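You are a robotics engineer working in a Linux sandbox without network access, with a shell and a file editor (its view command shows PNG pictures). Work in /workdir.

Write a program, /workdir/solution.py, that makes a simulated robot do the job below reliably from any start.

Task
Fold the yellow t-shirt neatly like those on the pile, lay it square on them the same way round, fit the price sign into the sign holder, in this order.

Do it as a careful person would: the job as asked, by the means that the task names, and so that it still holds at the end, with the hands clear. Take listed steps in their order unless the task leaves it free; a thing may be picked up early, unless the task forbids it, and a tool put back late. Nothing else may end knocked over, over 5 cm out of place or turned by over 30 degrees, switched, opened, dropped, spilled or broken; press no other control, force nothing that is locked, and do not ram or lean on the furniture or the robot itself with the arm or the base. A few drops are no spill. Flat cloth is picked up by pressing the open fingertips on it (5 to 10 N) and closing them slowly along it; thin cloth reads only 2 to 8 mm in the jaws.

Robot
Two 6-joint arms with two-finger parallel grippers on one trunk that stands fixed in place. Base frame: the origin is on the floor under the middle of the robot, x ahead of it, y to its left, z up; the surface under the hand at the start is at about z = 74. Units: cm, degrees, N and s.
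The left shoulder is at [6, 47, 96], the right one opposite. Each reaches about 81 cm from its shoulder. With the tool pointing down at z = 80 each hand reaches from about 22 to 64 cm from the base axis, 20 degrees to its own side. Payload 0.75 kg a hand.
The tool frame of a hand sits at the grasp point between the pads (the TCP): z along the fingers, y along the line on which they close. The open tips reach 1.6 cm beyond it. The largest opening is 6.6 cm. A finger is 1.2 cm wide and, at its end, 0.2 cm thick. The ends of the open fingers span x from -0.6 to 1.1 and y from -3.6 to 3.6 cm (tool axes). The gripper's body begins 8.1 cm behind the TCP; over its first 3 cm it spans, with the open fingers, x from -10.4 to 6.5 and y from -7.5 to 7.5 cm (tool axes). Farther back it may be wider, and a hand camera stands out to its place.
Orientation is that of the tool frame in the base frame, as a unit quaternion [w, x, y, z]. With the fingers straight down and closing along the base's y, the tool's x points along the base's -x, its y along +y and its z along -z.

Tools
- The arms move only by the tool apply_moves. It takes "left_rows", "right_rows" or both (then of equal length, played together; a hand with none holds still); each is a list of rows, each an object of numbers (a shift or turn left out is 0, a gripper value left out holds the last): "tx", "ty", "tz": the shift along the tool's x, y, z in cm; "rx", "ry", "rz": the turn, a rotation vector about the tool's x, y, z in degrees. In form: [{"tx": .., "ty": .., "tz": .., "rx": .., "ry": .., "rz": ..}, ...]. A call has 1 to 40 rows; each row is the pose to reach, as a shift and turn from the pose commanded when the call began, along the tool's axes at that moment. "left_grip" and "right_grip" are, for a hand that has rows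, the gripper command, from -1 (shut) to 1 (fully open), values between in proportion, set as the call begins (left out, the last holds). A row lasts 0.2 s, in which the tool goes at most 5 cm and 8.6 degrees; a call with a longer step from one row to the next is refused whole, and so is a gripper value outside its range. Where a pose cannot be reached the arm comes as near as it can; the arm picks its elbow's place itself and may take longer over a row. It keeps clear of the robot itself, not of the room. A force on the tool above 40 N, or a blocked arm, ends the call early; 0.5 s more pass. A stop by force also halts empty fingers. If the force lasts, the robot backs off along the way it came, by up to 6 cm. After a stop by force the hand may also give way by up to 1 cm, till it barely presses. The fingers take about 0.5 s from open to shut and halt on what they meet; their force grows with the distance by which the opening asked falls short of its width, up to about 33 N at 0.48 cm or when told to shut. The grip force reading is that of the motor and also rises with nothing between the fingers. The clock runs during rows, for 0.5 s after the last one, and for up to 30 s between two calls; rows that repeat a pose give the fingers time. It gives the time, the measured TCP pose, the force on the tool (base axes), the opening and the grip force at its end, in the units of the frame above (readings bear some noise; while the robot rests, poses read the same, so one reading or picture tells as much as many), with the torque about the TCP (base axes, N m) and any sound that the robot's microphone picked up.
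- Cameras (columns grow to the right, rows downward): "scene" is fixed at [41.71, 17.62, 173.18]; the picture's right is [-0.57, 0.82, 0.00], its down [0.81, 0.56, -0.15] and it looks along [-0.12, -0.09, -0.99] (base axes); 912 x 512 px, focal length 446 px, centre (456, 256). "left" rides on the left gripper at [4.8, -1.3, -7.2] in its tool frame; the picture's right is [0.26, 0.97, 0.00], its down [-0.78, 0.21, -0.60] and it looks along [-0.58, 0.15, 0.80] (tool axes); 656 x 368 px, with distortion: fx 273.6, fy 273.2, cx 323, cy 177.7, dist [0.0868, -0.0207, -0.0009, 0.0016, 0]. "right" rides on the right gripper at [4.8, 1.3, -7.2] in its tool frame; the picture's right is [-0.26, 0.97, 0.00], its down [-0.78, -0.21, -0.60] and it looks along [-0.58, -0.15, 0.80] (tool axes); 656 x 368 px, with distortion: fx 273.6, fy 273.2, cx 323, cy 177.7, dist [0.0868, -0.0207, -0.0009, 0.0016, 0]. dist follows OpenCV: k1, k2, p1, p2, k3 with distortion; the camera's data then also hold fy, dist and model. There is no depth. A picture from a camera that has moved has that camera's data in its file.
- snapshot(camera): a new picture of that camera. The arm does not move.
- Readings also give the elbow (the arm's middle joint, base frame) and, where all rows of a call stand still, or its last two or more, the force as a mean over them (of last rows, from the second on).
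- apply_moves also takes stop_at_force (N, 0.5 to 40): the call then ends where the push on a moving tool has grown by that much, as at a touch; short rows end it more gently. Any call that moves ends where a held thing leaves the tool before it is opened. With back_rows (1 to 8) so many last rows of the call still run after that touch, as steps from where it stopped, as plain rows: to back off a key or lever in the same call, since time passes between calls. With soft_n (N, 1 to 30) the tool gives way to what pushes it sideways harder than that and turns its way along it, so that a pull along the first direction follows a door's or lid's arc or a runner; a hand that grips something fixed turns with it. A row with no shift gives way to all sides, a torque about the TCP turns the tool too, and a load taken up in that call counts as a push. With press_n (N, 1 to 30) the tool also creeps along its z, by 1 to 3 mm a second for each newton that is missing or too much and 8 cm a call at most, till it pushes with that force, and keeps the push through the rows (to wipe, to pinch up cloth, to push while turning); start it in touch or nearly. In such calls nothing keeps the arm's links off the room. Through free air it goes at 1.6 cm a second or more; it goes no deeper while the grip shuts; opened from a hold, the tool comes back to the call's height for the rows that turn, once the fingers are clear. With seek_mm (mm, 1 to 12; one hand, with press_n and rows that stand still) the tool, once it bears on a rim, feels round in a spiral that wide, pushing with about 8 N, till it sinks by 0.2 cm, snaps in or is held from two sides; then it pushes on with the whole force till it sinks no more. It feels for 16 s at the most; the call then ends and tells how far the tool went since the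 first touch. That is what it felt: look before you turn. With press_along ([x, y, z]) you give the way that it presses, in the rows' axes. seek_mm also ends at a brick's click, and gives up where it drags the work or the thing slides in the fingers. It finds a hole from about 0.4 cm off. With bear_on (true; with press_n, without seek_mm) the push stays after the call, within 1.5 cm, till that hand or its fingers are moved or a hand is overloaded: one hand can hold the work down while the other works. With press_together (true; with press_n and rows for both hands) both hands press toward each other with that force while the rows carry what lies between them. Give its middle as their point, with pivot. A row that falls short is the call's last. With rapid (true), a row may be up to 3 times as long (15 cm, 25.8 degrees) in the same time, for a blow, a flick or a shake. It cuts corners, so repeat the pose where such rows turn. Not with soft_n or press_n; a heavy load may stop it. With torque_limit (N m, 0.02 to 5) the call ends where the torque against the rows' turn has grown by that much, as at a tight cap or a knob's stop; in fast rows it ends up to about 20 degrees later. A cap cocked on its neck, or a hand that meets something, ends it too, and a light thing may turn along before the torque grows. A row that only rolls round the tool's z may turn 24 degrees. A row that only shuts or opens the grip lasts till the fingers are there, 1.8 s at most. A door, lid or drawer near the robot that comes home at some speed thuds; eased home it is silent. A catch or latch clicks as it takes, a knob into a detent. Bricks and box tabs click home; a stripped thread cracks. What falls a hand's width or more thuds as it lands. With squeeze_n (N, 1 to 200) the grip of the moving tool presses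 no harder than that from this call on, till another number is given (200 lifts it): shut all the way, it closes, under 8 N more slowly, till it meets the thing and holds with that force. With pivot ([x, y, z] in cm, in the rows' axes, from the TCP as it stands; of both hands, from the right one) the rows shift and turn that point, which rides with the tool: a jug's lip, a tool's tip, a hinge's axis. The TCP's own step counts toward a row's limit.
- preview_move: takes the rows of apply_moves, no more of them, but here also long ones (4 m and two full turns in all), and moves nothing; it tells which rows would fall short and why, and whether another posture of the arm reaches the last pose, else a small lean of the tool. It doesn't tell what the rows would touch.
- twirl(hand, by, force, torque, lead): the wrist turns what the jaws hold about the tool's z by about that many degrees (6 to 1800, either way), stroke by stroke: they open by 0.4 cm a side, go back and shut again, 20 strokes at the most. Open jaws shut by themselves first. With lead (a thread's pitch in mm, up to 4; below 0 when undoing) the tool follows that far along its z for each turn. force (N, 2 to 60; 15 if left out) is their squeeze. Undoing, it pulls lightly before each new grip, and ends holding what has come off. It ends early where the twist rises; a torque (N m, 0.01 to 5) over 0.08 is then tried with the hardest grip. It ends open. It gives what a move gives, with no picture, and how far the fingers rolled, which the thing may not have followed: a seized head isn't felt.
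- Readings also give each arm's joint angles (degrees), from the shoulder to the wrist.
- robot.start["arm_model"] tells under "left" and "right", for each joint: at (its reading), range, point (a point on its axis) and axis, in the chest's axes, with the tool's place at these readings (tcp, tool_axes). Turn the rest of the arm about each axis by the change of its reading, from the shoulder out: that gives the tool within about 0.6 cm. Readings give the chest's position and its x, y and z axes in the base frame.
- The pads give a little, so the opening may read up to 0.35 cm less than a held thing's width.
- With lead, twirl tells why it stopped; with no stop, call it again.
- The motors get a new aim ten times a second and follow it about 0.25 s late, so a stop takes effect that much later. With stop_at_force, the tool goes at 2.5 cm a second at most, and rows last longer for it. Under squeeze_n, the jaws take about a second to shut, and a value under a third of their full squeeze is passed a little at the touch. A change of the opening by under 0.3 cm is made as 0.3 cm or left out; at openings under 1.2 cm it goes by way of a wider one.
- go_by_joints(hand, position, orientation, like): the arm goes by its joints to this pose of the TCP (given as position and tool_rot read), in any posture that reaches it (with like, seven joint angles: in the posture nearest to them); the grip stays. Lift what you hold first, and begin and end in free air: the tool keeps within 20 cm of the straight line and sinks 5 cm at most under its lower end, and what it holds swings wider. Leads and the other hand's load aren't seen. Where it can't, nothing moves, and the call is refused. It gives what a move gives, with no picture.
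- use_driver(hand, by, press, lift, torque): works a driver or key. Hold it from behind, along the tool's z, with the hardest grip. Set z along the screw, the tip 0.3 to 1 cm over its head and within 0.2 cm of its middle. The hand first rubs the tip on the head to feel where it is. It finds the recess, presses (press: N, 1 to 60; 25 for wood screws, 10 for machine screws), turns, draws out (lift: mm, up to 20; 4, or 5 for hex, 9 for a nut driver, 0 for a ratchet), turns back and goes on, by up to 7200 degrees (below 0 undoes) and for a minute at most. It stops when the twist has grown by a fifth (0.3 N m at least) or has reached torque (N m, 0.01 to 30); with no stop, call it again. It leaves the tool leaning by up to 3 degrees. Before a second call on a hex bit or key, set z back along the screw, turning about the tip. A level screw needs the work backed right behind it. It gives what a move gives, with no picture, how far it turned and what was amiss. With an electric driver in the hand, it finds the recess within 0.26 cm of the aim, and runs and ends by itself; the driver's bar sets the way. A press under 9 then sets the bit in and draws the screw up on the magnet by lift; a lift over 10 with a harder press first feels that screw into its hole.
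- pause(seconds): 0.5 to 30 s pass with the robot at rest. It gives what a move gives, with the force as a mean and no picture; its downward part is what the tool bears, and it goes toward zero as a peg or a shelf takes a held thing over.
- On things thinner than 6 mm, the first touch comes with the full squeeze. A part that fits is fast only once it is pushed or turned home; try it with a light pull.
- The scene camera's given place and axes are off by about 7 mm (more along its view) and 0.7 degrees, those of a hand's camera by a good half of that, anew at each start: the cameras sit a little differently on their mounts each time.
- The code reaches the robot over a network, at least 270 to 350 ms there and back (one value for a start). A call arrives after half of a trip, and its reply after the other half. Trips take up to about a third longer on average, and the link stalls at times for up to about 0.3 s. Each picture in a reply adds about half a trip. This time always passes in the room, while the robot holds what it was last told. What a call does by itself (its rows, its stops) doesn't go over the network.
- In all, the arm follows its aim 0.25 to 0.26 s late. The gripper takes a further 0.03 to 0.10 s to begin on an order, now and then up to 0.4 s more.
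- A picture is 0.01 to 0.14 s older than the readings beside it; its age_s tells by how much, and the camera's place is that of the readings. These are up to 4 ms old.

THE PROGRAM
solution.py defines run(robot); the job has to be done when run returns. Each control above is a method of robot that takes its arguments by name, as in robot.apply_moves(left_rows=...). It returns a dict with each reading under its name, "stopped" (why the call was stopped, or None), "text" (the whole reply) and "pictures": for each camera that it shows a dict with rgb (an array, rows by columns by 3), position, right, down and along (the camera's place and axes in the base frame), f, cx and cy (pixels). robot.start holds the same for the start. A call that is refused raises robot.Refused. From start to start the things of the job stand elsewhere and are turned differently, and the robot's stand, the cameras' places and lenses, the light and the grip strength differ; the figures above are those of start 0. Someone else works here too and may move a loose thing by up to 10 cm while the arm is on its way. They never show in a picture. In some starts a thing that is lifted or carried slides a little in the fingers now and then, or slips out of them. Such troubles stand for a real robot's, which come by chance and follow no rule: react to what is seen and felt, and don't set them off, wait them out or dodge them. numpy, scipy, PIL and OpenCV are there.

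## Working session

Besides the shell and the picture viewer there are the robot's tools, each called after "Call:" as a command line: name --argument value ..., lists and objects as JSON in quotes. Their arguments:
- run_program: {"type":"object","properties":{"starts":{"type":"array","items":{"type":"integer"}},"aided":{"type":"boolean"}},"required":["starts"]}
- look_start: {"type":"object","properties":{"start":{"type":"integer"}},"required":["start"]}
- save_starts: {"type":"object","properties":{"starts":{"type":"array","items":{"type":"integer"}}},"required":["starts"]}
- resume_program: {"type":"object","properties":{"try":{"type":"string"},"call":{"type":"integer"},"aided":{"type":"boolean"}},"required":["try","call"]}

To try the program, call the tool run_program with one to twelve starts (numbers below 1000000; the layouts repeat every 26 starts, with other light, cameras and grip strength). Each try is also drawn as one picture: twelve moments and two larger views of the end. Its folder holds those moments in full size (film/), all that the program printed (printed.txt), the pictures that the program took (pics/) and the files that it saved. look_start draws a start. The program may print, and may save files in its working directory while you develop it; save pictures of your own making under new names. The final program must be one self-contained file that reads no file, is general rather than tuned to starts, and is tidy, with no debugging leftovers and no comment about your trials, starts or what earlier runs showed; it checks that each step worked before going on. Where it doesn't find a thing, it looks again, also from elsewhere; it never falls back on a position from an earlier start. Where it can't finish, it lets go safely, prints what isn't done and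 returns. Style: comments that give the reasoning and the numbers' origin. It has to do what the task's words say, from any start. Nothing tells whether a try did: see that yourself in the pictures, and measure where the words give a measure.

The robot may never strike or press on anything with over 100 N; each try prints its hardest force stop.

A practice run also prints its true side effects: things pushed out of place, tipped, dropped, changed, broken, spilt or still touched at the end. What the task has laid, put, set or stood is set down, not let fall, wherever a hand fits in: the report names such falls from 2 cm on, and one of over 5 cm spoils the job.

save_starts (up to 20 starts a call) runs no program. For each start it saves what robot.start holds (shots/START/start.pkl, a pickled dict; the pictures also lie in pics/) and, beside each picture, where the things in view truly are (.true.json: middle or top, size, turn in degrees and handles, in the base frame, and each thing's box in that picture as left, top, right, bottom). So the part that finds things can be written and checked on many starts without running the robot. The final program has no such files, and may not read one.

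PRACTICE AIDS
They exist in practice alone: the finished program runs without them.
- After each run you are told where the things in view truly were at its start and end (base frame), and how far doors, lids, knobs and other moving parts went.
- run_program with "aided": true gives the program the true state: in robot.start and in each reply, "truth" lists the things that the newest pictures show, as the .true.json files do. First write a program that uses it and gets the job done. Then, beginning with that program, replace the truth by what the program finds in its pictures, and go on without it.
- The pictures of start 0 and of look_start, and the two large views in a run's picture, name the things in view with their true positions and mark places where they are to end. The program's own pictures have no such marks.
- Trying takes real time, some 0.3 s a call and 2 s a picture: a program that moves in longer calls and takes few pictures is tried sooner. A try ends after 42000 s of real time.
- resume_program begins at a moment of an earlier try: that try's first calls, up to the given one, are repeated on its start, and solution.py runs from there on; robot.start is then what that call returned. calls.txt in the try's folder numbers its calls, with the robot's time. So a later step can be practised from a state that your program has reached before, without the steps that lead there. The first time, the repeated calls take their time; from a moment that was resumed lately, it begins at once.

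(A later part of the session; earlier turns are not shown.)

View /workdir/view/a.jpg

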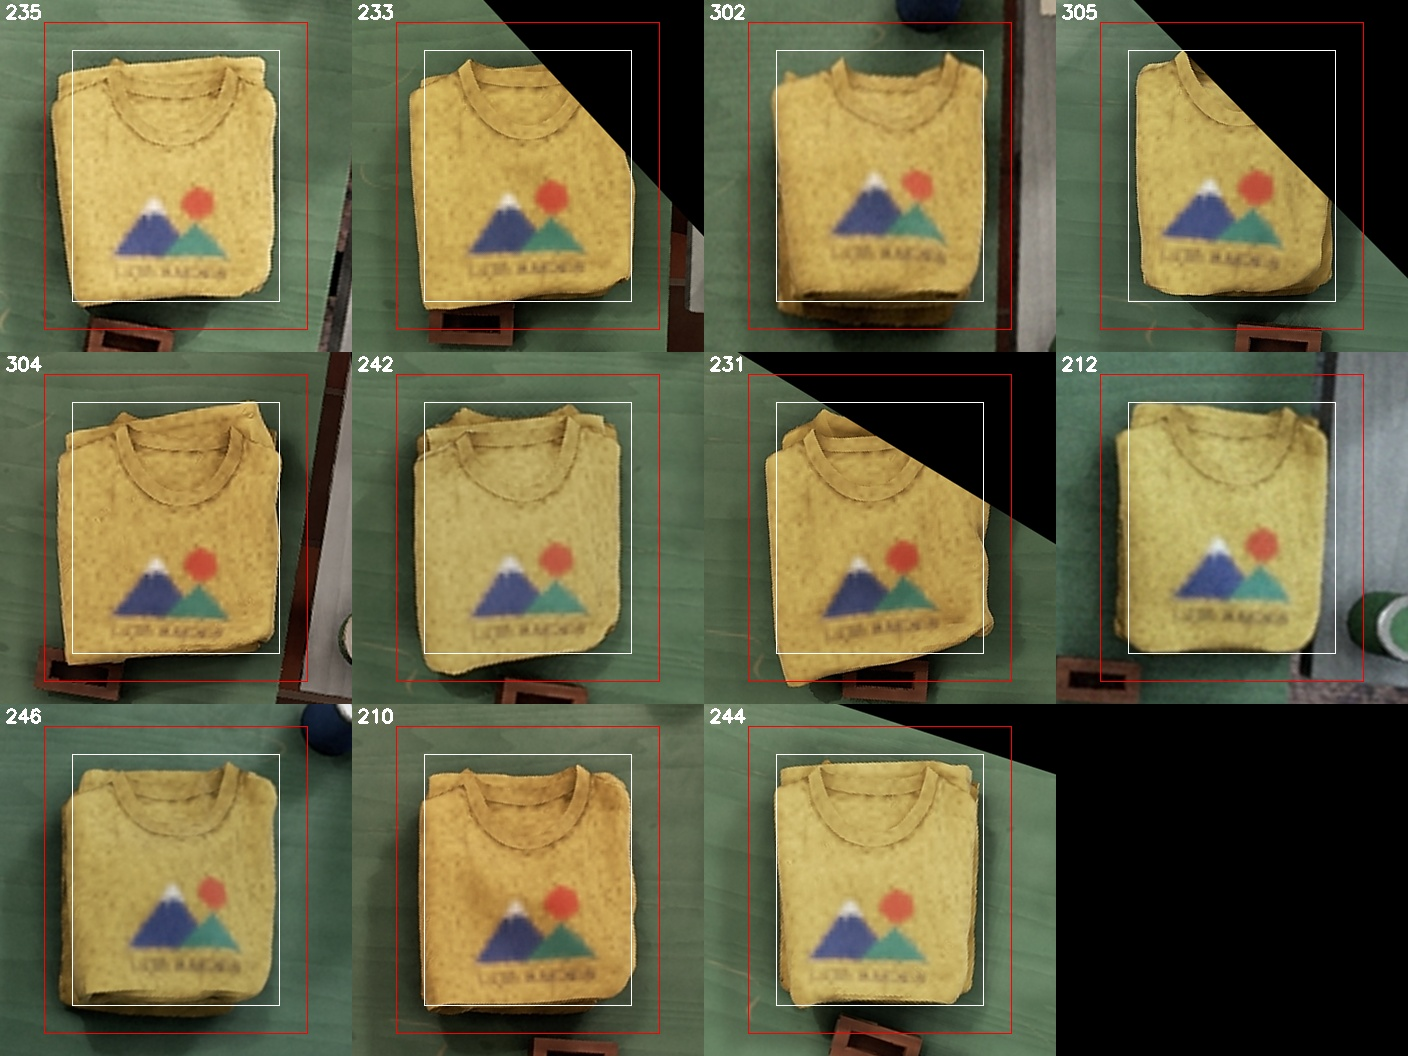

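```bash
cd /workdir && sed -n 280,410p src/p5.py
```

```text
    def tow(self, spot, goal):
        """Draw a sleeve's end over the table with the left hand."""
        self.pinch({"left": Grip(spot, bearing("left", spot), 4, -1.2 * way(bearing("left", spot)))})
        turn = self.arms.aimed["left"][1]
        self.carry({"left": [leaned("left", at(point, TABLE + 3.5), turn) for point in (spot, goal)]}, step=2)
        self.release(["left"], 3)

    def place_heap(self, pile):
        """Get the heap clear of a pile at that place, and both sleeves' ends within reach. Gives these."""
        for count in range(5):
            cloth = self.find_shirt()
            # As first found, the right cuff stands open, and its top seems to stick out farthest.
            room, (right, left) = self.room.with_things(pile=pile), sleeve_ends(cloth, 0 if self.heap_moved else -25)
            # A fold of the heap lies on the left sleeve, from 2 cm behind its end on.
            ends = Place(left, heading_of(left - right) - 90)
            spots = {"right": right + 1.5 * ends.left, "left": ends(0.5, -1.2)}
            spare, goal = min(room.pinch_room(hand, spot) for hand, spot in spots.items()), room.heap_place()
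            miss = np.linalg.norm(spots["right"] - goal)
            log('HEAP', len(cloth) / 16, cloth.mean(0), *spots.values(), spare, room.to_pile(cloth).min(), goal)  #DEV
            spots = self.cheat(spots, cloth)  #DEV
            if (spare > -0.7 * count and room.to_pile(cloth).min() > -count) or miss < 2:
                return spots
            if self.heap_moved and room.pinch_room("left", spots["right"]) > -2 and miss < 16:
                if self.hover({"left": spots["right"]}):
                    self.tow(spots["right"], goal)
            elif self.hover({"left": cloth.mean(0)}):
                self.slide_heap(cloth.mean(0), spots, goal)
                self.heap_moved = True
        raise Trouble("the shirt's sleeves do not come within reach")

    def pinch(self, grips):
        """Press the open fingertips on the cloth and shut them along it, hand after hand.
        Gives the headings that the hands came to have."""
        arms, headings = self.arms, {}
        for count in range(4):
            poses = {}
            for hand, grip in grips.items():
                spot = at(grip.spot, self.room.height(grip.spot) + 0.3)
                headings[hand], tilt = level(hand, spot, grip.heading, grip.tilt)
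                poses[hand] = swung(touching(spot, headings[hand], tilt), spot, way(headings[hand]), grip.roll)
            arms.touch_down(poses, {hand: grip.jaws for hand, grip in grips.items()})
            for hand in grips:
                arms.press(hand, 6)
                arms.set_jaws({hand: 1.3}, **arms.pressing(hand, 6))
                self.shut_on_cloth(hand)
            self.taken_at.update(poses)
            # After a miss the fingers try again close by, opened wider. In the end a thin hold has to do.
            grips = {hand: grip._replace(spot=grip.spot + grip.shift, jaws=min(grip.jaws + 0.7, 6.6))
                     for hand, grip in grips.items() if arms.opening(hand) < (grip.thick if count < 2 else HELD)}
            if not grips:
                return headings
            # Fingers that opened while still pressed down would wedge on the table.
            arms.lift(list(grips), 0.8)
            arms.set_jaws({hand: grip.jaws for hand, grip in grips.items()})
        raise Trouble("the fingers get no hold of the cloth")

    def shut_on_cloth(self, hand):
        """Jaws that meet cloth slowly halt at a few newtons; eased and shut anew, they grip fully."""
        arms = self.arms
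        point, turn = arms.aimed[hand]
        arms.play({hand: [(point - 0.3 * UP, turn)]}, {hand: 0})
        out = [(arms.opening(hand), arms.reply[hand + "_grip_force"])]  #DEV
        for ease in (0.1, 0.1, 0.3):
            if arms.reply[hand + "_grip_force"] > 14:
                break
            arms.set_jaws({hand: arms.opening(hand) + ease})
            arms.set_jaws({hand: 0})
            out.append((arms.opening(hand), arms.reply[hand + "_grip_force"]))  #DEV
        log('GRIP', hand, out)  #DEV

    def check_hold(self, hands=HANDS):
        if any(self.arms.opening(hand) < HELD for hand in hands):
            raise Slip("the shirt slipped from the fingers")

    def carry(self, routes, **options):
        """Move the hands with the cloth in them."""
        self.arms.move(routes, stops=1, **options)
        self.check_hold(routes)
        # The soft arms trail by up to 5 cm.
        if any(np.linalg.norm(self.arms.pose(hand)[0] - poses[-1][0]) > 7 for hand, poses in routes.items()):
            raise Trouble("the arms do not get through with the shirt")

    def lead(self, stages, pose):
        """Carry cloth through stages, each a point for each hand's fingertips. What a hand misses
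        at one stage is made up for at the next, so that both keep level with each other."""
        arms, extra = self.arms, dict.fromkeys(HANDS, 0)
        for stage in stages:
            self.carry({hand: [pose(hand, point + extra[hand])] for hand, point in stage.items()}, step=2.5)
            extra = {hand: np.clip(extra[hand] + point - arms.tip(hand), -3.5, 3.5) for hand, point in stage.items()}
            log('   miss', *[arms.tip(hand) - point for hand, point in stage.items()])  #DEV
            self.peek()  #DEV

    def release(self, hands, jaws):
        self.arms.set_jaws(dict.fromkeys(hands, jaws))
        self.arms.lift(hands, 9, step=3)
        self.taken_at.clear()

    def leave_fold(self, outward):
        """Let go of a fold so that the open fingers stroke it flat as they leave it."""
        arms = self.arms
        arms.set_jaws(dict.fromkeys(HANDS, 2.5))
        arms.move({hand: [leaned(hand, point + 3.5 * outward + 0.9 * UP, turn, 0)] for hand, (point, turn) in arms.aimed.items()}, step=1.5)
        self.release(HANDS, 2.5)

    def let_go(self):
        """Put whatever is held back where it was taken, and clear the hands."""
        arms = self.arms
        held = {hand: pose for hand, pose in self.taken_at.items()
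                if arms.opening(hand) > HELD and arms.reply[hand + "_grip_force"] > 2}
        if held:
            arms.move({hand: [leaned(hand, at(point, max(arms.pose(hand)[0][2], point[2] + 5)), turn)]
                       for hand, (point, turn) in held.items()}, step=3)
            arms.move({hand: [(point + UP, turn)] for hand, (point, turn) in held.items()}, step=2, stop_at_force=15)
            self.release(list(held), 6.6)
        arms.park()

    def lift_heap(self):
        """Take the heap by both sleeves' ends, and draw them out of it."""
        for _ in range(4):
            spots = self.place_heap(self.room.pile)
            if self.hover(spots):
                break
        across = unit(spots["left"] - spots["right"])
        self.pinch({hand: Grip(spots[hand], heading_of(across), 4, -0.7 * side * across) for hand, side in SIDES.items()})
        # The heap's bulk lies on the shoulders, and would wrap round them if they were lifted
        # straight up. Drawn ahead, low and taut, they come out from under it. The right hand has
        # to clear the pile.
        line = Place(spots["left"], -12)
        span = np.linalg.norm(spots["left"] - spots["right"])
        self.carry({"left": [carrying("left", line(ahead, 0, z), 15) for ahead, z in ((1, 79), (8, 82), (18, 88), (18, 96))],
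                    "right": [carrying("right", line(ahead, -width, z), 15)
```

```bash
cd /workdir && grep -v "^  " runs/053_start249/log.txt | cut -c1-200 | head -90; echo ------; grep -v "^  " runs/053_start231/log.txt | cut -c1-200 | head -80
```

```text
[1 park t=2.3 w=2] l [ 32.4  62.1 109.2] e[ 0.4  0.1 -0.8] F[3 2 1] o6.6 g0.0 q[94  0 96  0] 
[2 park t=5.0 w=3] r [ 32.4 -62.1 109.2] e[ 0.5 -0.1 -0.8] F[ 3 -2  2] o6.6 g0.1 q[94  0 97  0] 
[4 calibrate t=11.0 w=8] l [ 52.1  22.1 103.1] e[-0.4  0.2 -0.9] F[-3  1  0] o0.0 g16.5 q[117   2  -9  -2] | r [ 52.4   1.7 102.8] e[ 0.  -0.2 -1.2] F[-5 -5 -2] o0.0 g15.5 q[56  0 40  0] 
[6 calibrate t=13.5 w=10] l [ 40.7  21.8 103. ] e[ 0.3 -0.1 -1. ] F[ 3 -2 -1] o0.0 g16.6 q[129  -2   5   2] | r [ 40.8   2.  101.3] e[ 0.3  0.1 -2.7] F[3 4 0] o0.0 g16.0 q[77  0 38  0] 
[8 calibrate t=16.5 w=13] l [40.5 20.1 93.8] e[ 0.1 -0.  -0.2] F[1 0 3] o0.0 g16.3 q[145   0 -63   0] | r [40.3  0.1 93.6] e[-0.   0.  -0.4] F[0 1 2] o0.0 g16.4 q[112   0 -46   0] 
[10 calibrate t=19.1 w=16] l [52.  20.3 93.2] e[-0.4  0.2 -0.8] F[-3  2  1] o0.0 g16.6 q[124   0 -53   0] | r [52.  -0.  93.1] e[-0.3 -0.1 -0.9] F[-3 -3  1] o0.0 g16.4 q[ 93   0 -36   0] 
[12 calibrate t=21.3 w=18] l [46.4 24.8 96.5] e[ 0.  -0.  -1.5] F[ 4 -2 -2] o0.0 g16.5 q[140  -1 -52   0] | r [46.5 -3.3 95.4] e[ 0.1 -0.1 -2.6] F[ 2  3 -2] o0.0 g16.1 q[109   0 -39   0] 
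[14 calibrate t=23.9 w=20] l [ 46.6  19.1 105.7] e[ 0.1  0.1 -2.3] F[ 0 -1 -2] o0.0 g16.3 q[116   3   6  -3] | r [ 46.7   4.8 106.9] e[ 0.2 -0.2 -1.1] F[-4 -5 -2] o0.0 g16.1 q[68  0 26  0] 
MISFIT [ 0.01  0.05 -0.01 -0.02  0.01 -0.06 -0.01  0.08 -0.07 -0.04 -0.   -0.    0.13  0.02 -0.07  0.09 -0.02 -0.07  0.14 -0.08 -0.04 -0.03 -0.06  0.05]
CAL 12 [ 0.18 -0.14 -1.39] [-0.13 -0.02  0.16] [ 1.33  0.26 -0.51 -2.82  0.41] [-0.74  0.04  0.04  1.47 -0.74]
[16 park t=27.5 w=23] l [ 32.1  62.3 108.8] e[ 0.2 -0.  -1.3] F[ 0 -1 -3] o0.0 g16.5 q[95 -3 97  0] 
[17 park t=30.2 w=25] r [ 32.7 -62.4 109.2] e[ 0.5 -0.2 -0.7] F[ 3 -2  2] o0.0 g16.3 q[94 -1 96  0] 
[21 calibrate_hand_camera t=38.0 w=35] r [41.5 -6.8 92.2] e[-0.2 -0.2 -0.8] F[-5 -5 -1] o6.6 g0.1 q[55 -2 85  0] 
MOUNT [ 0.68  0.24 -0.6 ] [0.79 0.9 ]
SURVEY (38.7 1.1 h89.5) (52.1 -10.8 h120.2) (67.9 8.2 h-24.0) edge 30.0
[23 park t=39.8 w=37] r [41.5 -6.7 94.8] e[-0.1 -0.1 -1.1] F[-4 -4 -1] o6.6 g0.0 q[50 -2 90  0] 
[24 park t=42.4 w=38] r [ 32.6 -62.4 109.2] e[ 0.4 -0.2 -0.8] F[ 2 -2  1] o6.6 g0.0 q[94 -2 96  0] 
[25 close_view t=62.3 w=71] r [ 53.1 -12.5  94.2] e[-0.1 -0.3 -0.8] F[-6 -5 -2] o6.6 g0.0 q[ 35  -2  90 -84] 
[26 close_view t=63.6 w=72] r [ 53.2 -12.4  87. ] e[ 0.  -0.2 -0.4] F[-2 -1  0] o6.6 g0.0 q[ 38  -2  86 -84] 
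[27 close_view t=65.0 w=73] r [ 53.  -12.5  83.8] e[-0.1 -0.3 -0.7] F[-2 -2  0] o6.6 g0.1 q[ 37  -2  85 -84] 
[28 close_view t=66.3 w=74] r [ 53.1 -12.2  84. ] e[-0.2 -0.3 -0.9] F[-6 -5  0] o6.6 g0.1 q[ 35  -2  86 -84] 
[29 close_view t=67.5 w=75] r [ 53.2 -12.1  84.3] e[-0.1 -0.3 -1. ] F[-5 -4  0] o6.6 g0.2 q[ 34  -2  87 -84] 
CLOSE [(0.79, 0, (52.2 -11.8 h122.0), 0)]
[31 straddle t=69.7 w=78] r [ 51.7 -12.   80.3] e[-0.5 -0.6 -2.7] F[ 6  6 -1] o4.48 g0.0 q[ 41  -2  81 -84] 
[32 straddle t=70.9 w=79] r [ 52.2 -11.5  83.2] e[-0.4 -0.5 -2. ] F[-4 -2 -1] o4.48 g0.1 q[ 36  -2  86 -84] 
[33 straddle t=72.2 w=80] r [ 52.4 -11.4  83.6] e[-0.2 -0.5 -1.5] F[-5 -4 -1] o4.48 g0.1 q[ 35  -2  86 -84] 
[34 straddle t=74.0 w=81] r [ 52.4 -11.3  82.2] e[-0.1 -0.3 -0.9] F[1 2 1] o4.48 g0.0 q[ 38  -2  83 -84] 
[35 straddle t=76.2 w=82] r [ 52.2 -11.4  80.1] e[-0.1 -0.2 -0.6] F[3 2 1] o4.48 g0.1 q[ 41  -2  79 -84] 
[36 straddle t=78.0 w=84] r [ 52.2 -11.4  78.3] e[-0.1 -0.2 -0.5] F[2 0 2] o4.48 g0.1 q[ 43  -2  76 -84] 
[37 straddle t=79.2 w=84] r [ 52.2 -11.4  78.1] e[-0.1 -0.2 -0.5] F[0 1 1] o4.48 g0.1 q[ 43  -2  76 -84] 
[38 shut_on_sign t=80.5 w=86] r [ 52.1 -11.4  78. ] e[-0.2 -0.2 -0.6] F[-3 -2  4] o1.12 g20.7 q[ 43  -2  76 -84] 
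[39 rise t=81.9 w=87] r [ 52.  -11.6  78.7] e[-0.4 -0.4 -1. ] F[-6 -5  0] o1.12 g20.8 q[ 42  -2  78 -84] 
[40 rise t=83.2 w=88] r [ 52.1 -11.5  79.4] e[-0.4 -0.4 -1. ] F[-7 -4 -1] o1.12 g21.1 q[ 40  -2  80 -84] 
[41 rise t=84.7 w=89] r [ 52.1 -11.5  80.1] e[-0.4 -0.4 -1.4] F[-6 -4 -1] o1.12 g21.1 q[ 38  -2  82 -84] 
[42 rise t=86.1 w=91] r [ 52.  -11.5  81.2] e[-0.5 -0.5 -2.2] F[-4 -2 -1] o1.12 g21.3 q[ 36  -2  85 -84] 
[43 stand_sign_aside t=88.2 w=93] r [ 34.4 -10.9  82.2] e[-0.1 -0.4 -1.8] F[3 4 0] o1.12 g21.1 q[ 89  -1  61 -39] 
[44 set_down t=89.8 w=95] r [ 34.4 -10.6  82.1] e[-0.2 -0.4 -0.8] F[ 0 -1  0] o1.12 g20.8 q[ 89  -1  59 -38] 
[45 set_down t=91.8 w=97] r [ 34.7 -10.2  80.3] e[-0.1 -0.1 -0.2] F[0 1 2] o1.12 g20.7 q[ 90  -1  56 -38] 
[46 set_down t=93.5 w=98] r [ 34.5 -10.5  78.7] e[-0.1 -0.1 -0.3] F[1 1 0] o1.12 g20.9 q[ 91  -1  54 -38] 
[47 set_down t=95.4 w=100] r [ 34.6 -10.4  78. ] e[ 0.  -0.1 -1. ] F[-1 -3 13] o1.12 g21.0 q[ 91  -1  52 -38] 
[48 leave_sign t=97.4 w=102] r [ 34.6 -10.4  78. ] e[ 0. -0. -0.] F[0 0 0] o1.68 g0.0 q[ 91  -1  52 -38] 
[49 leave_sign t=98.6 w=103] r [ 34.6 -10.4  78. ] e[-0. -0.  0.] F[1 0 0] o4.2 g0.1 q[ 91  -1  52 -38] 
[50 rise t=100.1 w=104] r [ 34.4 -10.6  77.8] e[-0.2 -0.2 -1.2] F[1 2 0] o4.2 g0.1 q[ 91  -1  52 -38] 
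[51 rise t=101.6 w=105] r [ 34.  -11.1  78.1] e[-0.7 -0.8 -2.5] F[-1  0 -2] o4.2 g0.2 q[ 91  -1  55 -38] 
[52 rise t=103.2 w=106] r [ 34.6 -10.4  80.3] e[-0.7 -0.7 -2.5] F[ 0  0 -3] o4.2 g0.0 q[ 88  -1  59 -38] 
[53 rise t=104.7 w=107] r [ 34.6 -10.5  82. ] e[-0.6 -0.8 -2.6] F[-1 -1 -2] o4.2 g0.0 q[ 87  -1  62 -38] 
[54 leave_sign t=105.8 w=108] r [ 34.8 -10.2  86. ] e[-0.5 -0.5 -2.5] F[ 0  0 -3] o4.2 g0.1 q[ 85  -1  67 -38] 
[55 park t=107.0 w=109] r [ 35.  -10.1  93.4] e[-0.3 -0.4 -2.5] F[ 0  0 -2] o4.2 g0.0 q[ 77  -1  79 -38] 
[56 park t=109.7 w=110] r [ 32.6 -62.4 109.2] e[ 0.5 -0.2 -0.8] F[ 3 -2  1] o4.2 g0.1 q[94 -1 96  0] 
SIGN (34.7 -9.6 h88.7)
HEAP 276.75 [53.07 29.92  0.  ] [53.28 18.98  0.  ] [50.67 40.38  0.  ] -8.76 13.63 [41. 12.  0.]
TIPS 0.4 1.3
[59 hover t=115.2 w=117] l [52.7 30.  92.4] e[-0.4  0.3 -0.7] F[-5  1 -2] o0.0 g16.5 q[70 -3 79  0] 
DISTURBED 0.0
[61 slide_heap t=118.0 w=153] l [53.1 29.6 77. ] e[0.1 0.  0.4] F[-1 -1 10] o6.6 g0.5 q[80 -3 56  0] 
[62 slide_heap t=120.6 w=269] l [52.9 29.5 76.6] e[-0.1 -0.   0. ] F[0 0 6] o1.12 g19.5 q[80 -3 56  0] 
[63 slide_heap t=122.3 w=364] l [44.  22.7 76.5] e[ 0.1  0.5 -1. ] F[ 6 -2  4] o1.08 g18.9 q[94 -3 50 -4] 
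[64 slide_heap t=123.5 w=409] l [43.7 22.6 76.3] e[-0.2  0.4 -1.2] F[2 1 3] o4.24 g0.1 q[94 -3 50 -4] 
[65 slide_heap t=125.2 w=442] l [43.5 22.7 89.1] e[-0.5  0.3 -2.5] F[-1  0 -2] o4.28 g0.1 q[88 -3 70 -4] 
[66 park t=126.3 w=450] l [43.7 22.6 93.6] e[-0.3  0.2 -2.4] F[ 0  0 -2] o4.28 g0.0 q[83 -3 78 -4] 
[67 park t=128.6 w=451] l [ 32.4  62.4 109.3] e[ 0.5  0.2 -0.8] F[4 2 2] o4.28 g0.1 q[94 -3 97  0] 
HEAP 451.5 [46.97 25.1   0.  ] [42.55 11.89  0.  ] [52.52 35.7   0.  ] 1.86 5.81 [41. 12.  0.]
TIPS 1.0 6.6
PLAN 9.37 Stroke(hand='left', start=array([65.14883674,  9.38474675,  0.        ]), shift=array([-12., -15.,   0.]), heading=np.float64(-32.45401056512529), pile=(56.1 -5.8 h-4.2))
[69 hover t=135.1 w=457] l [64.4  9.1 91.9] e[-0.3  0.5 -1.1] F[-7  4  0] o4.28 g0.0 q[36 -3 54  0] 
DISTURBED 0.0
[71 drag t=137.6 w=459] l [63.7  9.4 81.5] e[-0.2  0.1 -0.5] F[ 2 -1  2] o6.56 g0.0 q[ 46  16  42 -32] 
[72 drag t=139.1 w=461] l [63.7  9.4 79.1] e[-0.4  0.2 -0.7] F[-9  5  4] o6.56 g0.1 q[ 45  17  40 -33] 
[73 drag t=141.0 w=464] l [63.9  9.3 79. ] e[-0.2  0.1 -0.8] F[-8  4  7] o6.56 g0.1 q[ 44  18  40 -34] 
[74 drag t=146.9 w=473] l [52.7 -5.6 79.3] e[ 1.4  0.7 -0.2] F[-3  9 10] o6.6 g0.2 q[ 40 -24  41  33] 
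[75 drag t=148.1 w=475] l [51.4 -5.4 82.2] e[-1.4  0.  -5.1] F[ 0  1 -1] o6.56 g0.1 q[ 37 -20  50  30] 
[76 park t=149.4 w=476] l [51.7 -5.8 91.2] e[-1.1 -0.4 -5. ] F[-1  2 -2] o6.56 g0.1 q[ 35 -20  54  28] 
[77 park t=152.1 w=478] l [ 32.4  62.5 109.4] e[ 0.5  0.2 -0.8] F[4 2 2] o6.56 g0.0 q[94 -3 97  0] 
PILE want (56.1 -5.8 h-4.2) got (56.5 -5.2 h-4.4) 0.23
[79 calibrate_hand_camera t=158.2 w=483] l [45.   3.7 92.1] e[ 0.   0.3 -0.9] F[-6  7 -2] o6.56 g0.1 q[34 -3 91  0] 
MOUNT [-0.19  0.11  0.25] [0.89 0.67]
[81 park t=159.9 w=484] l [45.1  3.6 93. ] e[ 0.1  0.1 -3. ] F[ 4 -6  0] o6.56 g0.1 q[34 -3 91  0] 
[82 park t=162.5 w=486] l [ 32.4  62.4 109.4] e[ 0.4  0.2 -0.8] F[4 2 2] o6.56 g0.1 q[94 -3 97  0] 
SUN 5.62 [ 0.2  -0.23 77.3 ]
[84 calibrate_on_pile t=168.9 w=491] l [51.9 -4.9 90.9] e[-0.1  0.5 -1.3] F[-5  5  0] o6.56 g0.0 q[54 -2 34  0] 
[85 calibrate_on_pile t=171.2 w=493] l [51.9 -5.2 82.6] e[ 0.   0.3 -0.6] F[ 2 -1  1] o6.56 g0.0 q[58 -3 24  0] 
SUN 5.66 [-0.23  0.91  0.  ]
[87 park t=173.2 w=495] l [51.8 -4.9 91.6] e[-0.2  0.4 -4.4] F[ 0  1 -2] o6.56 g0.0 q[50 -3 40  0] 
[88 park t=175.8 w=496] l [ 32.4  62.4 109.4] e[ 0.5  0.2 -0.8] F[2 1 1] o6.56 g0.1 q[94 -3 97  0] 
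[89 calibrate_on_pile t=180.1 w=499] r [55.1 -8.  91.5] e[-0.1 -0.5 -1. ] F[-6 -5  0] o6.6 g0.1 q[38 -1 75  0] 
[90 calibrate_on_pile t=182.3 w=500] r [54.9 -7.9 82.5] e[-0.3 -0.4 -1. ] F[-4 -3  0] o6.6 g0.1 q[39 -1 70  0] 
SUN 5.83 [-0.13 -0.53  0.  ]
[92 calibrate_on_pile t=184.8 w=502] r [51.8 -9.8 89.7] e[-0.2 -0.2 -2.7] F[ 3  3 -1] o6.6 g0.1 q[94 -2 13  0] 
[93 calibrate_on_pile t=187.1 w=503] r [51.8 -9.8 83. ] e[-0.1 -0.2 -0.4] F[0 2 2] o6.6 g0.0 q[97 -6  0  5] 
SUN 5.68 [-0.31 -0.58  0.  ]
------
[1 park t=2.2 w=2] l [ 32.4  62.1 109.2] e[ 0.5  0.1 -0.8] F[3 1 1] o6.61 g0.0 q[94  0 96  0] 
[2 park t=4.9 w=3] r [ 32.5 -62.2 109.1] e[ 0.5 -0.2 -0.9] F[ 4 -2  2] o6.61 g0.0 q[94  0 96  0] 
[4 calibrate t=10.8 w=8] l [ 53.   17.6 103.1] e[-0.4  0.3 -0.9] F[-3  2 -1] o0.0 g24.0 q[94  0 26  1] | r [ 53.2  -2.9 103. ] e[-0.2 -0.3 -1. ] F[-2 -2  0] o0.0 g25.8 q[73  0 27  0] 
[6 calibrate t=13.3 w=10] l [ 41.7  17.4 102.4] e[ 0.3  0.  -1.6] F[ 3 -3  0] o0.0 g23.4 q[107   0  36   0] | r [ 41.6  -2.6 101.6] e[ 0.2  0.1 -2.4] F[3 5 0] o0.0 g25.9 q[91  0 26  0] 
[8 calibrate t=16.6 w=13] l [39.  18.8 93.8] e[ 0.1  0.1 -0.2] F[1 0 1] o0.0 g23.0 q[146   0 -64   0] | r [39.1 -1.4 93.7] e[ 0.2 -0.1 -0.3] F[1 0 2] o0.0 g26.2 q[117   0 -49   0] 
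[10 calibrate t=19.0 w=15] l [50.6 18.6 93.4] e[-0.3 -0.  -0.6] F[-3  1  1] o0.0 g23.0 q[125   0 -53   0] | r [50.3 -1.6 93.1] e[-0.6 -0.2 -0.9] F[-4 -3  2] o0.0 g25.4 q[ 99   0 -40   0] 
[12 calibrate t=21.3 w=17] l [46.  22.  96.5] e[ 0.  -0.1 -1.5] F[ 2 -1 -3] o0.0 g22.9 q[137   0 -52   0] | r [45.6 -5.9 95.4] e[-0.3 -0.  -2.6] F[ 3  3 -2] o0.0 g25.6 q[115   1 -42  -1] 
[14 calibrate t=23.9 w=20] l [ 48.   14.2 107.1] e[-0.   0.3 -0.9] F[-2  2 -1] o0.0 g23.3 q[103   1  15  -1] | r [ 47.9  -0.5 107. ] e[-0.1 -0.3 -1. ] F[-4 -4 -2] o0.0 g25.6 q[79  0 22  0] 
MISFIT [-0.1  -0.08 -0.   -0.06  0.11 -0.11  0.02 -0.14  0.02  0.05 -0.03 -0.01 -0.01  0.14 -0.04 -0.03 -0.01  0.24  0.03  0.06]
CAL 10 [ 0.28 -0.25 -0.44] [-0.27  0.01 -0.53] [-0.17  0.39 -0.73  0.34  1.41] [-0.39 -0.27  0.56  0.73 -0.77]
[16 park t=27.3 w=23] l [ 32.1  61.9 109. ] e[ 0.2 -0.  -1.2] F[ 0  0 -2] o0.0 g22.9 q[94  0 98  0] 
[17 park t=29.9 w=24] r [ 32.5 -62.3 109. ] e[ 0.5 -0.2 -0.9] F[ 4 -2  2] o0.0 g26.1 q[95 -1 95  0] 
[21 calibrate_hand_camera t=37.1 w=36] r [ 46.6 -17.4  92.2] e[-0.2 -0.2 -0.7] F[-3 -3 -1] o6.61 g0.0 q[69 -1 79  0] 
MOUNT [-0.46 -0.04  0.13] [0.94 0.89]
SURVEY (43.9 -9.3 h89.4) (46.9 -18.5 h111.0) (65.6 -9.9 h5.0) edge 35.0
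[23 park t=38.8 w=38] r [ 46.7 -17.3  94.2] e[-0.1 -0.1 -1.8] F[-3 -2 -1] o6.61 g0.0 q[65 -1 84  0] 
[24 park t=41.2 w=39] r [ 32.5 -62.2 109. ] e[ 0.5 -0.2 -0.8] F[ 4 -1  2] o6.61 g0.1 q[95 -1 96  0] 
[25 close_view t=56.8 w=67] r [ 47.2 -20.5  94.3] e[-0.3 -0.2 -0.6] F[-5 -3 -1] o6.61 g0.0 q[ 71  -1  80 -78] 
[26 close_view t=58.1 w=68] r [ 47.5 -20.3  87.2] e[ 0.  -0.  -0.2] F[1 0 2] o6.61 g0.1 q[ 78  -1  69 -78] 
[27 close_view t=59.6 w=69] r [ 47.4 -20.4  84.2] e[-0.2 -0.1 -0.2] F[0 0 1] o6.61 g0.0 q[ 81  -1  64 -78] 
[28 close_view t=60.9 w=70] r [ 47.3 -20.4  84. ] e[-0.4 -0.3 -0.6] F[-4 -4  0] o6.61 g0.0 q[ 81  -1  64 -78] 
[29 close_view t=62.1 w=71] r [ 47.5 -20.2  84.2] e[-0.3 -0.2 -0.8] F[-5 -3  1] o6.61 g0.0 q[ 80  -1  65 -78] 
CLOSE [(0.79, 0, (46.5 -18.6 h111.4), 0)]
[31 straddle t=64.2 w=73] r [ 46.4 -18.7  82.8] e[-0.  -0.2 -0.2] F[1 1 1] o4.48 g0.1 q[ 81  -1  63 -76] 
[32 straddle t=65.5 w=74] r [ 46.3 -18.5  82.8] e[-0.1 -0.2 -0.5] F[-1 -1  0] o4.48 g0.0 q[ 81  -1  63 -76] 
[33 straddle t=66.7 w=75] r [ 46.2 -18.6  82.9] e[-0.3 -0.3 -0.6] F[-4 -3  1] o4.48 g0.0 q[ 81  -1  63 -76] 
[34 straddle t=68.3 w=76] r [ 46.3 -18.5  81.6] e[-0.4 -0.3 -0.5] F[-3 -2  0] o4.48 g0.1 q[ 80  -1  62 -76] 
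[35 straddle t=70.2 w=77] r [ 46.6 -18.3  80. ] e[-0.3 -0.1 -0.3] F[-1  0  1] o4.48 g0.0 q[ 80  -1  60 -76] 
[36 straddle t=71.9 w=79] r [ 46.5 -18.4  78.4] e[-0.1  0.  -0.2] F[1 0 2] o4.48 g0.1 q[ 81  -1  57 -76] 
[37 straddle t=73.2 w=80] r [ 46.5 -18.4  78.2] e[-0.   0.1 -0.2] F[0 0 1] o4.48 g0.1 q[ 81  -1  57 -76] 
[38 shut_on_sign t=74.5 w=81] r [ 46.5 -18.4  78.1] e[-0.1  0.  -0.3] F[1 2 9] o1.06 g33.0 q[ 82  -1  57 -76] 
[39 rise t=76.0 w=82] r [ 46.1 -18.7  78.1] e[-0.5 -0.2 -1.3] F[ 0  0 -1] o1.06 g32.9 q[ 82  -1  58 -76] 
[40 rise t=77.4 w=84] r [ 46.2 -18.8  78.8] e[-0.7 -0.5 -2. ] F[-1 -1 -1] o1.06 g33.3 q[ 80  -1  61 -76] 
[41 rise t=78.9 w=85] r [ 46.4 -18.6  79.8] e[-0.8 -0.7 -2.7] F[ 0 -1 -2] o1.06 g32.9 q[ 78  -1  64 -76] 
[42 rise t=80.6 w=86] r [ 46.6 -18.4  82. ] e[-0.7 -0.6 -2.7] F[ 1  0 -2] o1.06 g32.7 q[ 76  -1  67 -76] 
[43 stand_sign_aside t=82.0 w=88] r [ 39.2 -21.4  82.2] e[-0.2 -0.2 -1.8] F[ 3  2 -2] o1.06 g32.7 q[100  -1  56 -52] 
[44 set_down t=83.6 w=89] r [ 39.5 -21.2  82.3] e[-0.2 -0.2 -0.7] F[0 0 1] o1.06 g33.5 q[101  -1  54 -52] 
[45 set_down t=85.6 w=91] r [ 39.6 -21.1  80.4] e[ 0.  -0.1 -0.1] F[1 0 0] o1.06 g32.9 q[102  -1  50 -52] 
[46 set_down t=87.3 w=93] r [ 39.5 -21.1  78.8] e[ 0.1  0.  -0.1] F[1 0 1] o1.06 g33.2 q[102  -1  48 -52] 
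[47 set_down t=89.2 w=95] r [ 39.5 -21.   78. ] e[ 0.1  0.1 -0.8] F[-2 -3 14] o1.06 g32.2 q[102  -1  47 -52] 
[48 leave_sign t=91.3 w=97] r [ 39.5 -21.   78. ] e[-0.  0.  0.] F[0 0 0] o1.67 g0.1 q[102  -1  47 -52] 
[49 leave_sign t=92.5 w=98] r [ 39.5 -21.   78.1] e[-0.  0.  0.] F[-2 -2  0] o4.18 g0.1 q[102  -1  47 -52] 
[50 rise t=94.0 w=99] r [ 39.2 -21.2  78.1] e[-0.3 -0.2 -1. ] F[ 0  0 -1] o4.18 g0.0 q[102  -1  48 -52] 
[51 rise t=95.5 w=100] r [ 38.9 -21.4  78.4] e[-0.9 -0.6 -2.1] F[-1 -1 -2] o4.18 g0.1 q[102  -1  50 -52] 
[52 rise t=97.2 w=101] r [ 39.4 -21.   80.2] e[-0.9 -0.6 -2.4] F[ 0  0 -2] o4.18 g0.0 q[ 99  -1  54 -52] 
[53 rise t=98.7 w=102] r [ 39.6 -20.9  82. ] e[-0.8 -0.4 -2.4] F[ 0  0 -4] o4.18 g0.1 q[ 98  -1  57 -52] 
[54 leave_sign t=99.7 w=103] r [ 39.8 -20.8  85.8] e[-0.7 -0.3 -2.6] F[ 0  0 -2] o4.18 g0.1 q[ 96  -1  62 -52] 
[55 park t=101.0 w=104] r [ 40.1 -20.6  93.3] e[-0.4 -0.1 -2.6] F[ 0  1 -2] o4.18 g0.0 q[ 88  -1  75 -52] 
[56 park t=103.4 w=105] r [ 32.5 -62.2 109. ] e[ 0.5 -0.2 -0.9] F[ 4 -2  1] o4.18 g0.0 q[95 -1 96  0] 
SIGN (39.9 -21.0 h89.1)
HEAP 285.25 [58.26 29.69  0.  ] [61.64 18.87  0.  ] [53.2  38.86  0.  ] -9.0 15.05 [45. 10.  0.]
TIPS 0.2 1.2
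[59 hover t=109.1 w=112] l [57.9 30.1 92.2] e[-0.1  0.3 -0.8] F[-6  3 -2] o0.0 g23.2 q[47  0 91  0] 
DISTURBED 0.0
[61 slide_heap t=111.8 w=142] l [58.2 30.  77. ] e[0.1 0.1 0.5] F[0 1 9] o6.57 g0.3 q[60  0 67  0] 
[62 slide_heap t=114.2 w=292] l [58.2 30.  76.8] e[0.1 0.2 0.2] F[-3  2 10] o1.29 g33.6 q[60  0 67  0] 
[63 slide_heap t=116.1 w=404] l [48.3 21.8 76.8] e[ 0.3  0.7 -0.7] F[ 6 -1  8] o1.22 g31.9 q[ 80   0  58 -18] 
[64 slide_heap t=122.0 w=623] l [47.8 21.4 76.7] e[-0.1  0.3 -0.8] F[3 0 7] o4.33 g0.1 q[ 81   0  57 -19] 
[65 slide_heap t=123.7 w=684] l [47.5 21.4 88.9] e[-0.4  0.4 -2.7] F[ 1  0 -1] o4.33 g0.1 q[ 74   0  76 -19] 
[66 park t=124.7 w=698] l [47.7 21.2 93.4] e[-0.2  0.2 -2.7] F[ 0  0 -2] o4.33 g0.2 q[ 68   0  84 -19] 
[67 park t=127.0 w=700] l [ 32.3  62.  109.5] e[ 0.5  0.2 -0.7] F[3 1 1] o4.33 g0.0 q[93  0 98  0] 
HEAP 358.56 [48.91 22.39  0.  ] [47.88  9.74  0.  ] [50.64 35.51  0.  ] 1.89 6.09 [45. 10.  0.]
TIPS 1.1 1.1
PLAN 5.07 Stroke(hand='right', start=array([ 62.66036208, -10.15003352,   0.        ]), shift=array([-7.5,  3. ,  0. ]), heading=np.float64(33.038602255515116), pile=(58.2 -7.1 h1.1))
[69 hover t=133.4 w=706] r [ 62.4 -10.2  91.9] e[-0.2 -0.3 -1.2] F[-7 -4  0] o4.18 g0.0 q[36 -1 62  0] 
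DISTURBED 0.0
[71 drag t=135.7 w=708] r [ 61.8 -10.4  81.8] e[-0.2 -0.1 -0.5] F[1 1 1] o6.57 g0.1 q[41  2 54 -6] 
[72 drag t=137.2 w=709] r [ 61.9 -10.4  79.5] e[-0.4 -0.2 -0.7] F[-8 -5  3] o6.57 g0.1 q[40  2 53 -7] 
[73 drag t=139.1 w=713] r [ 62.1 -10.3  79.5] e[-0.2 -0.  -0.8] F[-5 -3  6] o6.57 g0.1 q[40  2 52 -7] 
[74 drag t=142.6 w=718] r [55.2 -7.7 79.3] e[ 1.3 -0.7 -0.2] F[ 8  1 10] o6.57 g0.1 q[65 -5 38  9] 
[75 drag t=143.8 w=720] r [53.7 -7.6 83.2] e[-1.6  0.2 -4. ] F[ 0  0 -2] o6.57 g0.0 q[62 -4 48  8] 
[76 park t=145.1 w=722] r [54.1 -7.2 92.1] e[-1.2  0.5 -4. ] F[ 0  0 -2] o6.57 g0.1 q[52 -4 62  7] 
[77 park t=147.6 w=723] r [ 32.5 -62.3 109. ] e[ 0.5 -0.2 -0.9] F[ 3 -2  2] o6.57 g0.0 q[95 -1 96  0] 
PILE want (58.2 -7.1 h1.1) got (58.5 -7.7 h5.0) 2.86
PLAN 1.42 None
[79 calibrate_hand_camera t=154.4 w=729] l [47.5  1.4 91.8] e[ 0.   0.1 -1.1] F[-5  7 -2] o6.61 g0.0 q[34  0 81  0] 
MOUNT [ 0.89 -0.11 -0.29] [0.93 0.8 ]
[81 park t=156.1 w=731] l [47.4  1.4 92.6] e[-0.1  0.2 -3.3] F[ 6 -6  2] o6.61 g0.1 q[37  0 79  0] 
[82 park t=158.7 w=733] l [ 32.3  62.  109.4] e[ 0.5  0.2 -0.8] F[4 2 2] o6.61 g0.1 q[93  0 98  0] 
SUN 5.91 [-0.15 -0.13 77.3 ]
```

```bash
cd /workdir && grep -v "^  " runs/053_start249/log.txt | tail -n +90 | grep -v "^\[.* \(park\|hover\|shut_on_cloth\|pinch\|calibrate_on_pile\) " | cut -c1-210 | head -70
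```

```text
SUN 5.68 [-0.31 -0.58  0.  ]
SUN 5.67 [-0.01  0.01  0.  ]
MISFIT [-0.04 -0.03 -0.03  0.08  0.01 -0.12  0.04  0.19  0.02  0.02  0.04 -0.    0.14  0.   -0.08  0.09 -0.   -0.03  0.16 -0.1  -0.05 -0.14 -0.05  0.11 -0.07  0.19  0.02 -0.14 -0.09 -0.1 ]
CAL 15 [-0.01 -0.15 -1.56] [-0.26 -0.13  0.29] [ 1.07  0.43 -0.63 -3.01  1.19] [-0.72  0.25 -0.14  1.65 -0.31]
HEAP 449.62 [46.95 24.89  0.  ] [42.55 11.64  0.  ] [52.52 35.45  0.  ] 2.03 4.81 [41. 12.  0.]
TIPS 0.9 6.6
DISTURBED 0.0
GRIP left [(0.36, 21.6)]
GRIP right [(0.32, 5.5), (0.24, 20.4)]
[112 carry t=225.4 w=1092] l [69.5 30.9 93. ] e[-0.4 -0.6 -4. ] F[-2 -2 -2] o0.36 g21.1 q[37 -3 67  0] | r [60.4 -9.3 93.3] e[-0.7  0.7 -3.7] F[ 5  5 -1] o0.24 g21.3 q[37 -1 64  0] 
FLAT PLAN (41.4 37.2 h-50.0)
[113 carry t=228.5 w=1142] l [ 64.1  40.2 114.6] e[ 0.6 -1.3 -2.7] F[-5 -3 -3] o0.36 g21.1 q[35 -3 82  0] | r [ 29.8  12.9 116.7] e[ 0.5 -0.3 -1.3] F[ 0 -4 -4] o0.24 g21.0 q[38 -1 59  0] 
[114 shake_out t=232.2 w=1217] l [ 58.4  47.7 115. ] e[ 0.8 -0.8 -2. ] F[-5 -2 -3] o0.36 g20.6 q[ 32  -3 100   0] | r [ 23.9  19.8 116.8] e[ 0.6 -0.3 -1.5] F[ 1 -4 -4] o0.24 g21.7 q[38 -2 42  0] 
[115 carry t=234.5 w=1260] l [ 56.5  50.1 113.1] e[ 0.8 -0.7 -1.8] F[ 5 -2  4] o0.36 g20.8 q[ 35  -3 105   0] | r [ 21.9  22.  115.4] e[ 0.7 -0.3 -1. ] F[2 1 0] o0.24 g21.2 q[39 -1 35  0] 
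[116 carry t=239.7 w=1368] l [73.9 26.8 80.6] e[-0.6 -0.7 -0.6] F[-1 -3  2] o0.36 g20.6 q[41 -3 37  0] | r [40.3 -0.1 80. ] e[-0.2  0.2 -0.4] F[4 3 0] o0.24 g21.1 q[69 -2 49  0] 
[117 release t=241.4 w=1405] l [74.1 27.3 80.4] e[-0.4 -0.2 -0.8] F[-4  1  3] o3.96 g0.0 q[41 -3 37  0] | r [40.3 -0.2 79.9] e[-0.3  0.1 -0.5] F[ 1  2 -1] o4.0 g0.1 q[69 -2 49  0] 
[118 release t=242.9 w=1409] l [73.8 27.6 85.9] e[-0.7 -0.1 -4.3] F[-1  1 -3] o3.96 g0.0 q[35 -3 48  0] | r [40.  -0.7 86.3] e[-0.7 -0.4 -3.1] F[ 0  0 -2] o4.0 g0.0 q[65 -1 61 -1] 
FLAT (55.8 20.1 h-50.0) (39.0 36.2 h-30.7) 0.95 0.72359234 1.0 None
[123 views t=252.8 w=1417] l [ 30.9  36.6 111.6] e[-0.3  0.2 -0.5] F[-2  2 -3] o6.56 g0.1 q[102  -3  92   0] 
FLAT (55.8 20.1 h-50.0) (39.5 37.3 h-32.2) 0.84 0.60560703 0.95 None
SLEEVE left 224 [-0.  21.5 74.7]
[128 views t=261.5 w=1426] l [ 31.8  17.5 111.5] e[-0.1  0.2 -0.5] F[-2  4 -3] o6.56 g0.0 q[78 -3 92  0] 
SLEEVE right 31 None
TROUBLE the shirt does not lie spread out
PUSH Stroke(hand='right', start=array([ 54.75805989, -14.59281029,   0.        ]), shift=array([0.57637319, 6.97623064, 0.        ]), heading=np.float64(50.276974139775234), pile=(57.1 1.6 h-10.0))
DISTURBED 0.0
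[134 push_pile t=271.4 w=1434] r [ 53.5 -17.8  83.2] e[-0.5 -0.2 -2.6] F[ 5  3 -1] o0.0 g15.7 q[ 83  12  41 -31] 
[135 push_pile t=272.4 w=1435] r [ 54.  -17.5  83.2] e[-0.4 -0.2 -0.5] F[-2  0  1] o0.0 g15.0 q[ 83  13  39 -32] 
[136 push_pile t=274.1 w=1436] r [ 54.2 -17.4  76.4] e[-0.2 -0.  -0.4] F[1 1 1] o0.0 g15.3 q[ 84  17  30 -37] 
[137 push_pile t=278.2 w=1468] r [54.1 -9.2 75.7] e[-0.7  0.5 -1.4] F[5 8 2] o0.0 g15.6 q[ 68   9  36 -22] 
[138 push_pile t=279.6 w=1469] r [ 54.1 -10.2  83.8] e[-0.8 -0.4 -3.4] F[ 0  0 -1] o0.0 g15.7 q[ 66   7  48 -20] 
PILE want (57.1 1.6 h-10.0) got (57.8 1.5 h-10.0) home (67.9 8.1 h-24.3)
PUSH Stroke(hand='left', start=array([46.85480555,  5.48641463,  0.        ]), shift=array([ 6.89372999, -1.21510775, -0.        ]), heading=np.float64(-44.99643032037092), pile=(64.3 0.4 h-20.1))
DISTURBED 0.0
[144 push_pile t=291.7 w=1479] l [43.   6.7 83.4] e[-0.3  0.4 -2.4] F[ 4 -4 -2] o0.0 g16.2 q[87 -5 38  4] 
[145 push_pile t=292.8 w=1480] l [43.3  6.2 83.2] e[-0.2  0.4 -0.6] F[-1  1  1] o0.0 g16.4 q[87 -5 36  4] 
[146 push_pile t=294.4 w=1481] l [43.4  5.9 76.4] e[-0.1  0.2 -0.3] F[1 1 1] o0.0 g16.1 q[87 -6 27  4] 
[147 push_pile t=298.5 w=1523] l [51.1  5.2 75.6] e[ 0.3  0.5 -1.4] F[ 9 -6  3] o0.0 g16.0 q[66 -1 37 -4] 
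[148 push_pile t=300.0 w=1524] l [50.4  5.4 83.4] e[-0.6  0.7 -3.7] F[ 0  1 -1] o0.0 g16.2 q[64 -1 49 -4] 
PILE want (64.3 0.4 h-20.1) got (63.6 -0.4 h-16.2) home (67.9 8.1 h-24.3)
PUSH Stroke(hand='right', start=array([59.99650504, -9.20856323,  0.        ]), shift=array([1.9539136 , 6.72177221, 0.        ]), heading=np.float64(38.79168203294216), pile=(65.5 6.2 h-21.5))
DISTURBED 0.0
[154 push_pile t=311.4 w=1534] r [ 57.9 -12.3  82.6] e[-0.7 -0.3 -3.2] F[ 5  4 -2] o0.0 g15.2 q[59  2 50 -8] 
[155 push_pile t=312.5 w=1535] r [ 58.6 -11.9  82.8] e[-0.6 -0.3 -1. ] F[-5 -3  1] o0.0 g15.8 q[58  2 48 -8] 
[156 push_pile t=314.2 w=1536] r [ 58.8 -11.7  76.3] e[-0.3 -0.1 -0.5] F[1 0 1] o0.0 g15.9 q[59  3 40 -9] 
[157 push_pile t=317.8 w=1581] r [61.  -4.  75.8] e[ 0.2  0.4 -1.5] F[0 0 2] o0.0 g0.3 q[44 -1 33 -2] ['stopped in row 14 (right hand): the force on the tool passed its limit at 40 N (the readings are from afte
[158 push_pile t=319.3 w=1586] r [60.8 -4.4 83.4] e[-0.3 -0.3 -2.4] F[ 0  0 -3] o0.0 g0.1 q[43 -1 44 -2] 
PILE want (65.5 6.2 h-21.5) got (65.4 5.5 h-12.6) home (67.9 8.1 h-24.3)
PUSH Stroke(hand='right', start=array([59.43763401, -2.87996512,  0.        ]), shift=array([0.86993237, 3.90425635, 0.        ]), heading=np.float64(42.43875415982201), pile=(66.1 8.7 h-22.6))
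DISTURBED 0.0
[164 push_pile t=331.4 w=1597] r [58.  -5.8 85.3] e[-0.2 -0.  -0.5] F[1 0 1] o0.0 g0.0 q[40  0 59 -6] 
[165 push_pile t=332.4 w=1598] r [58.1 -5.8 83.2] e[-0.3 -0.1 -0.6] F[1 1 1] o0.0 g0.0 q[41  0 56 -6] 
[166 push_pile t=334.1 w=1599] r [58.1 -5.8 76.2] e[-0.2 -0.1 -0.6] F[0 1 1] o0.0 g0.0 q[43  1 48 -6] 
[167 push_pile t=337.4 w=1626] r [58.4 -0.7 75.8] e[-0.6  0.3 -1.6] F[2 3 5] o0.0 g0.0 q[44  1 32 -4] 
[168 push_pile t=338.8 w=1627] r [58.4 -1.5 83. ] e[-0.7 -0.4 -4.3] F[-1  0 -2] o0.0 g0.0 q[42  1 44 -4] 
PILE want (66.1 8.7 h-22.6) got (66.2 8.4 h-19.1) home (67.9 8.1 h-24.3)
SIGN (34.7 -9.8 h88.7)
[173 close_view t=350.6 w=1638] r [38.6 -1.  94. ] e[ 0.  -0.3 -0.8] F[-4 -6 -2] o0.0 g0.0 q[ 38  -2  94 -35] 
[174 close_view t=351.9 w=1639] r [38.6 -0.9 86.8] e[-0.  -0.2 -0.5] F[0 0 0] o6.6 g0.1 q[ 47  -2  83 -35] 
[175 close_view t=353.4 w=1639] r [38.6 -0.8 83.9] e[-0.  -0.2 -0.5] F[1 1 2] o6.6 g0.1 q[ 50  -2  79 -35] 
[176 close_view t=354.6 w=1640] r [38.5 -1.  83.8] e[-0.1 -0.4 -0.9] F[-3 -5  0] o6.6 g0.0 q[ 50  -2  79 -35] 
[177 close_view t=355.9 w=1641] r [38.6 -0.7 84.2] e[-0.  -0.4 -0.9] F[-5 -6  0] o6.6 g0.1 q[ 48  -2  80 -35] 
CLOSE [(0.79, 0, (38.6 0.6 h90.1), 0)]
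[179 close_view t=358.0 w=1643] r [ 34.4 -11.6  85.6] e[-0.3  0.  -1.8] F[ 2  3 -1] o6.6 g0.2 q[ 89  -2  64 -38] 
[180 close_view t=359.5 w=1644] r [ 34.6 -11.6  84.2] e[-0.1  0.  -0.2] F[1 1 0] o6.6 g0.0 q[ 92  -2  60 -38] 
[181 close_view t=360.8 w=1645] r [ 34.6 -11.6  84.1] e[-0.2  0.  -0.4] F[0 0 1] o6.6 g0.1 q[ 92  -2  60 -38] 
[182 close_view t=362.0 w=1646] r [ 34.7 -11.8  84.1] e[-0.2 -0.2 -0.6] F[ 0 -1  1] o6.6 g0.1 q[ 92  -2  60 -38] 
CLOSE [(0.78, 0, (34.4 -10.6 h89.8), 0)]
[184 straddle t=364.1 w=1648] r [ 34.3 -11.   82.4] e[-0.2 -0.6 -0.6] F[-2 -3  0] o4.48 g0.1 q[ 91  -2  59 -38] 
[185 straddle t=365.4 w=1649] r [ 34.4 -10.4  82.8] e[-0.2 -0.5 -0.6] F[-2 -4  0] o4.48 g0.1 q[ 89  -2  60 -38] 
```

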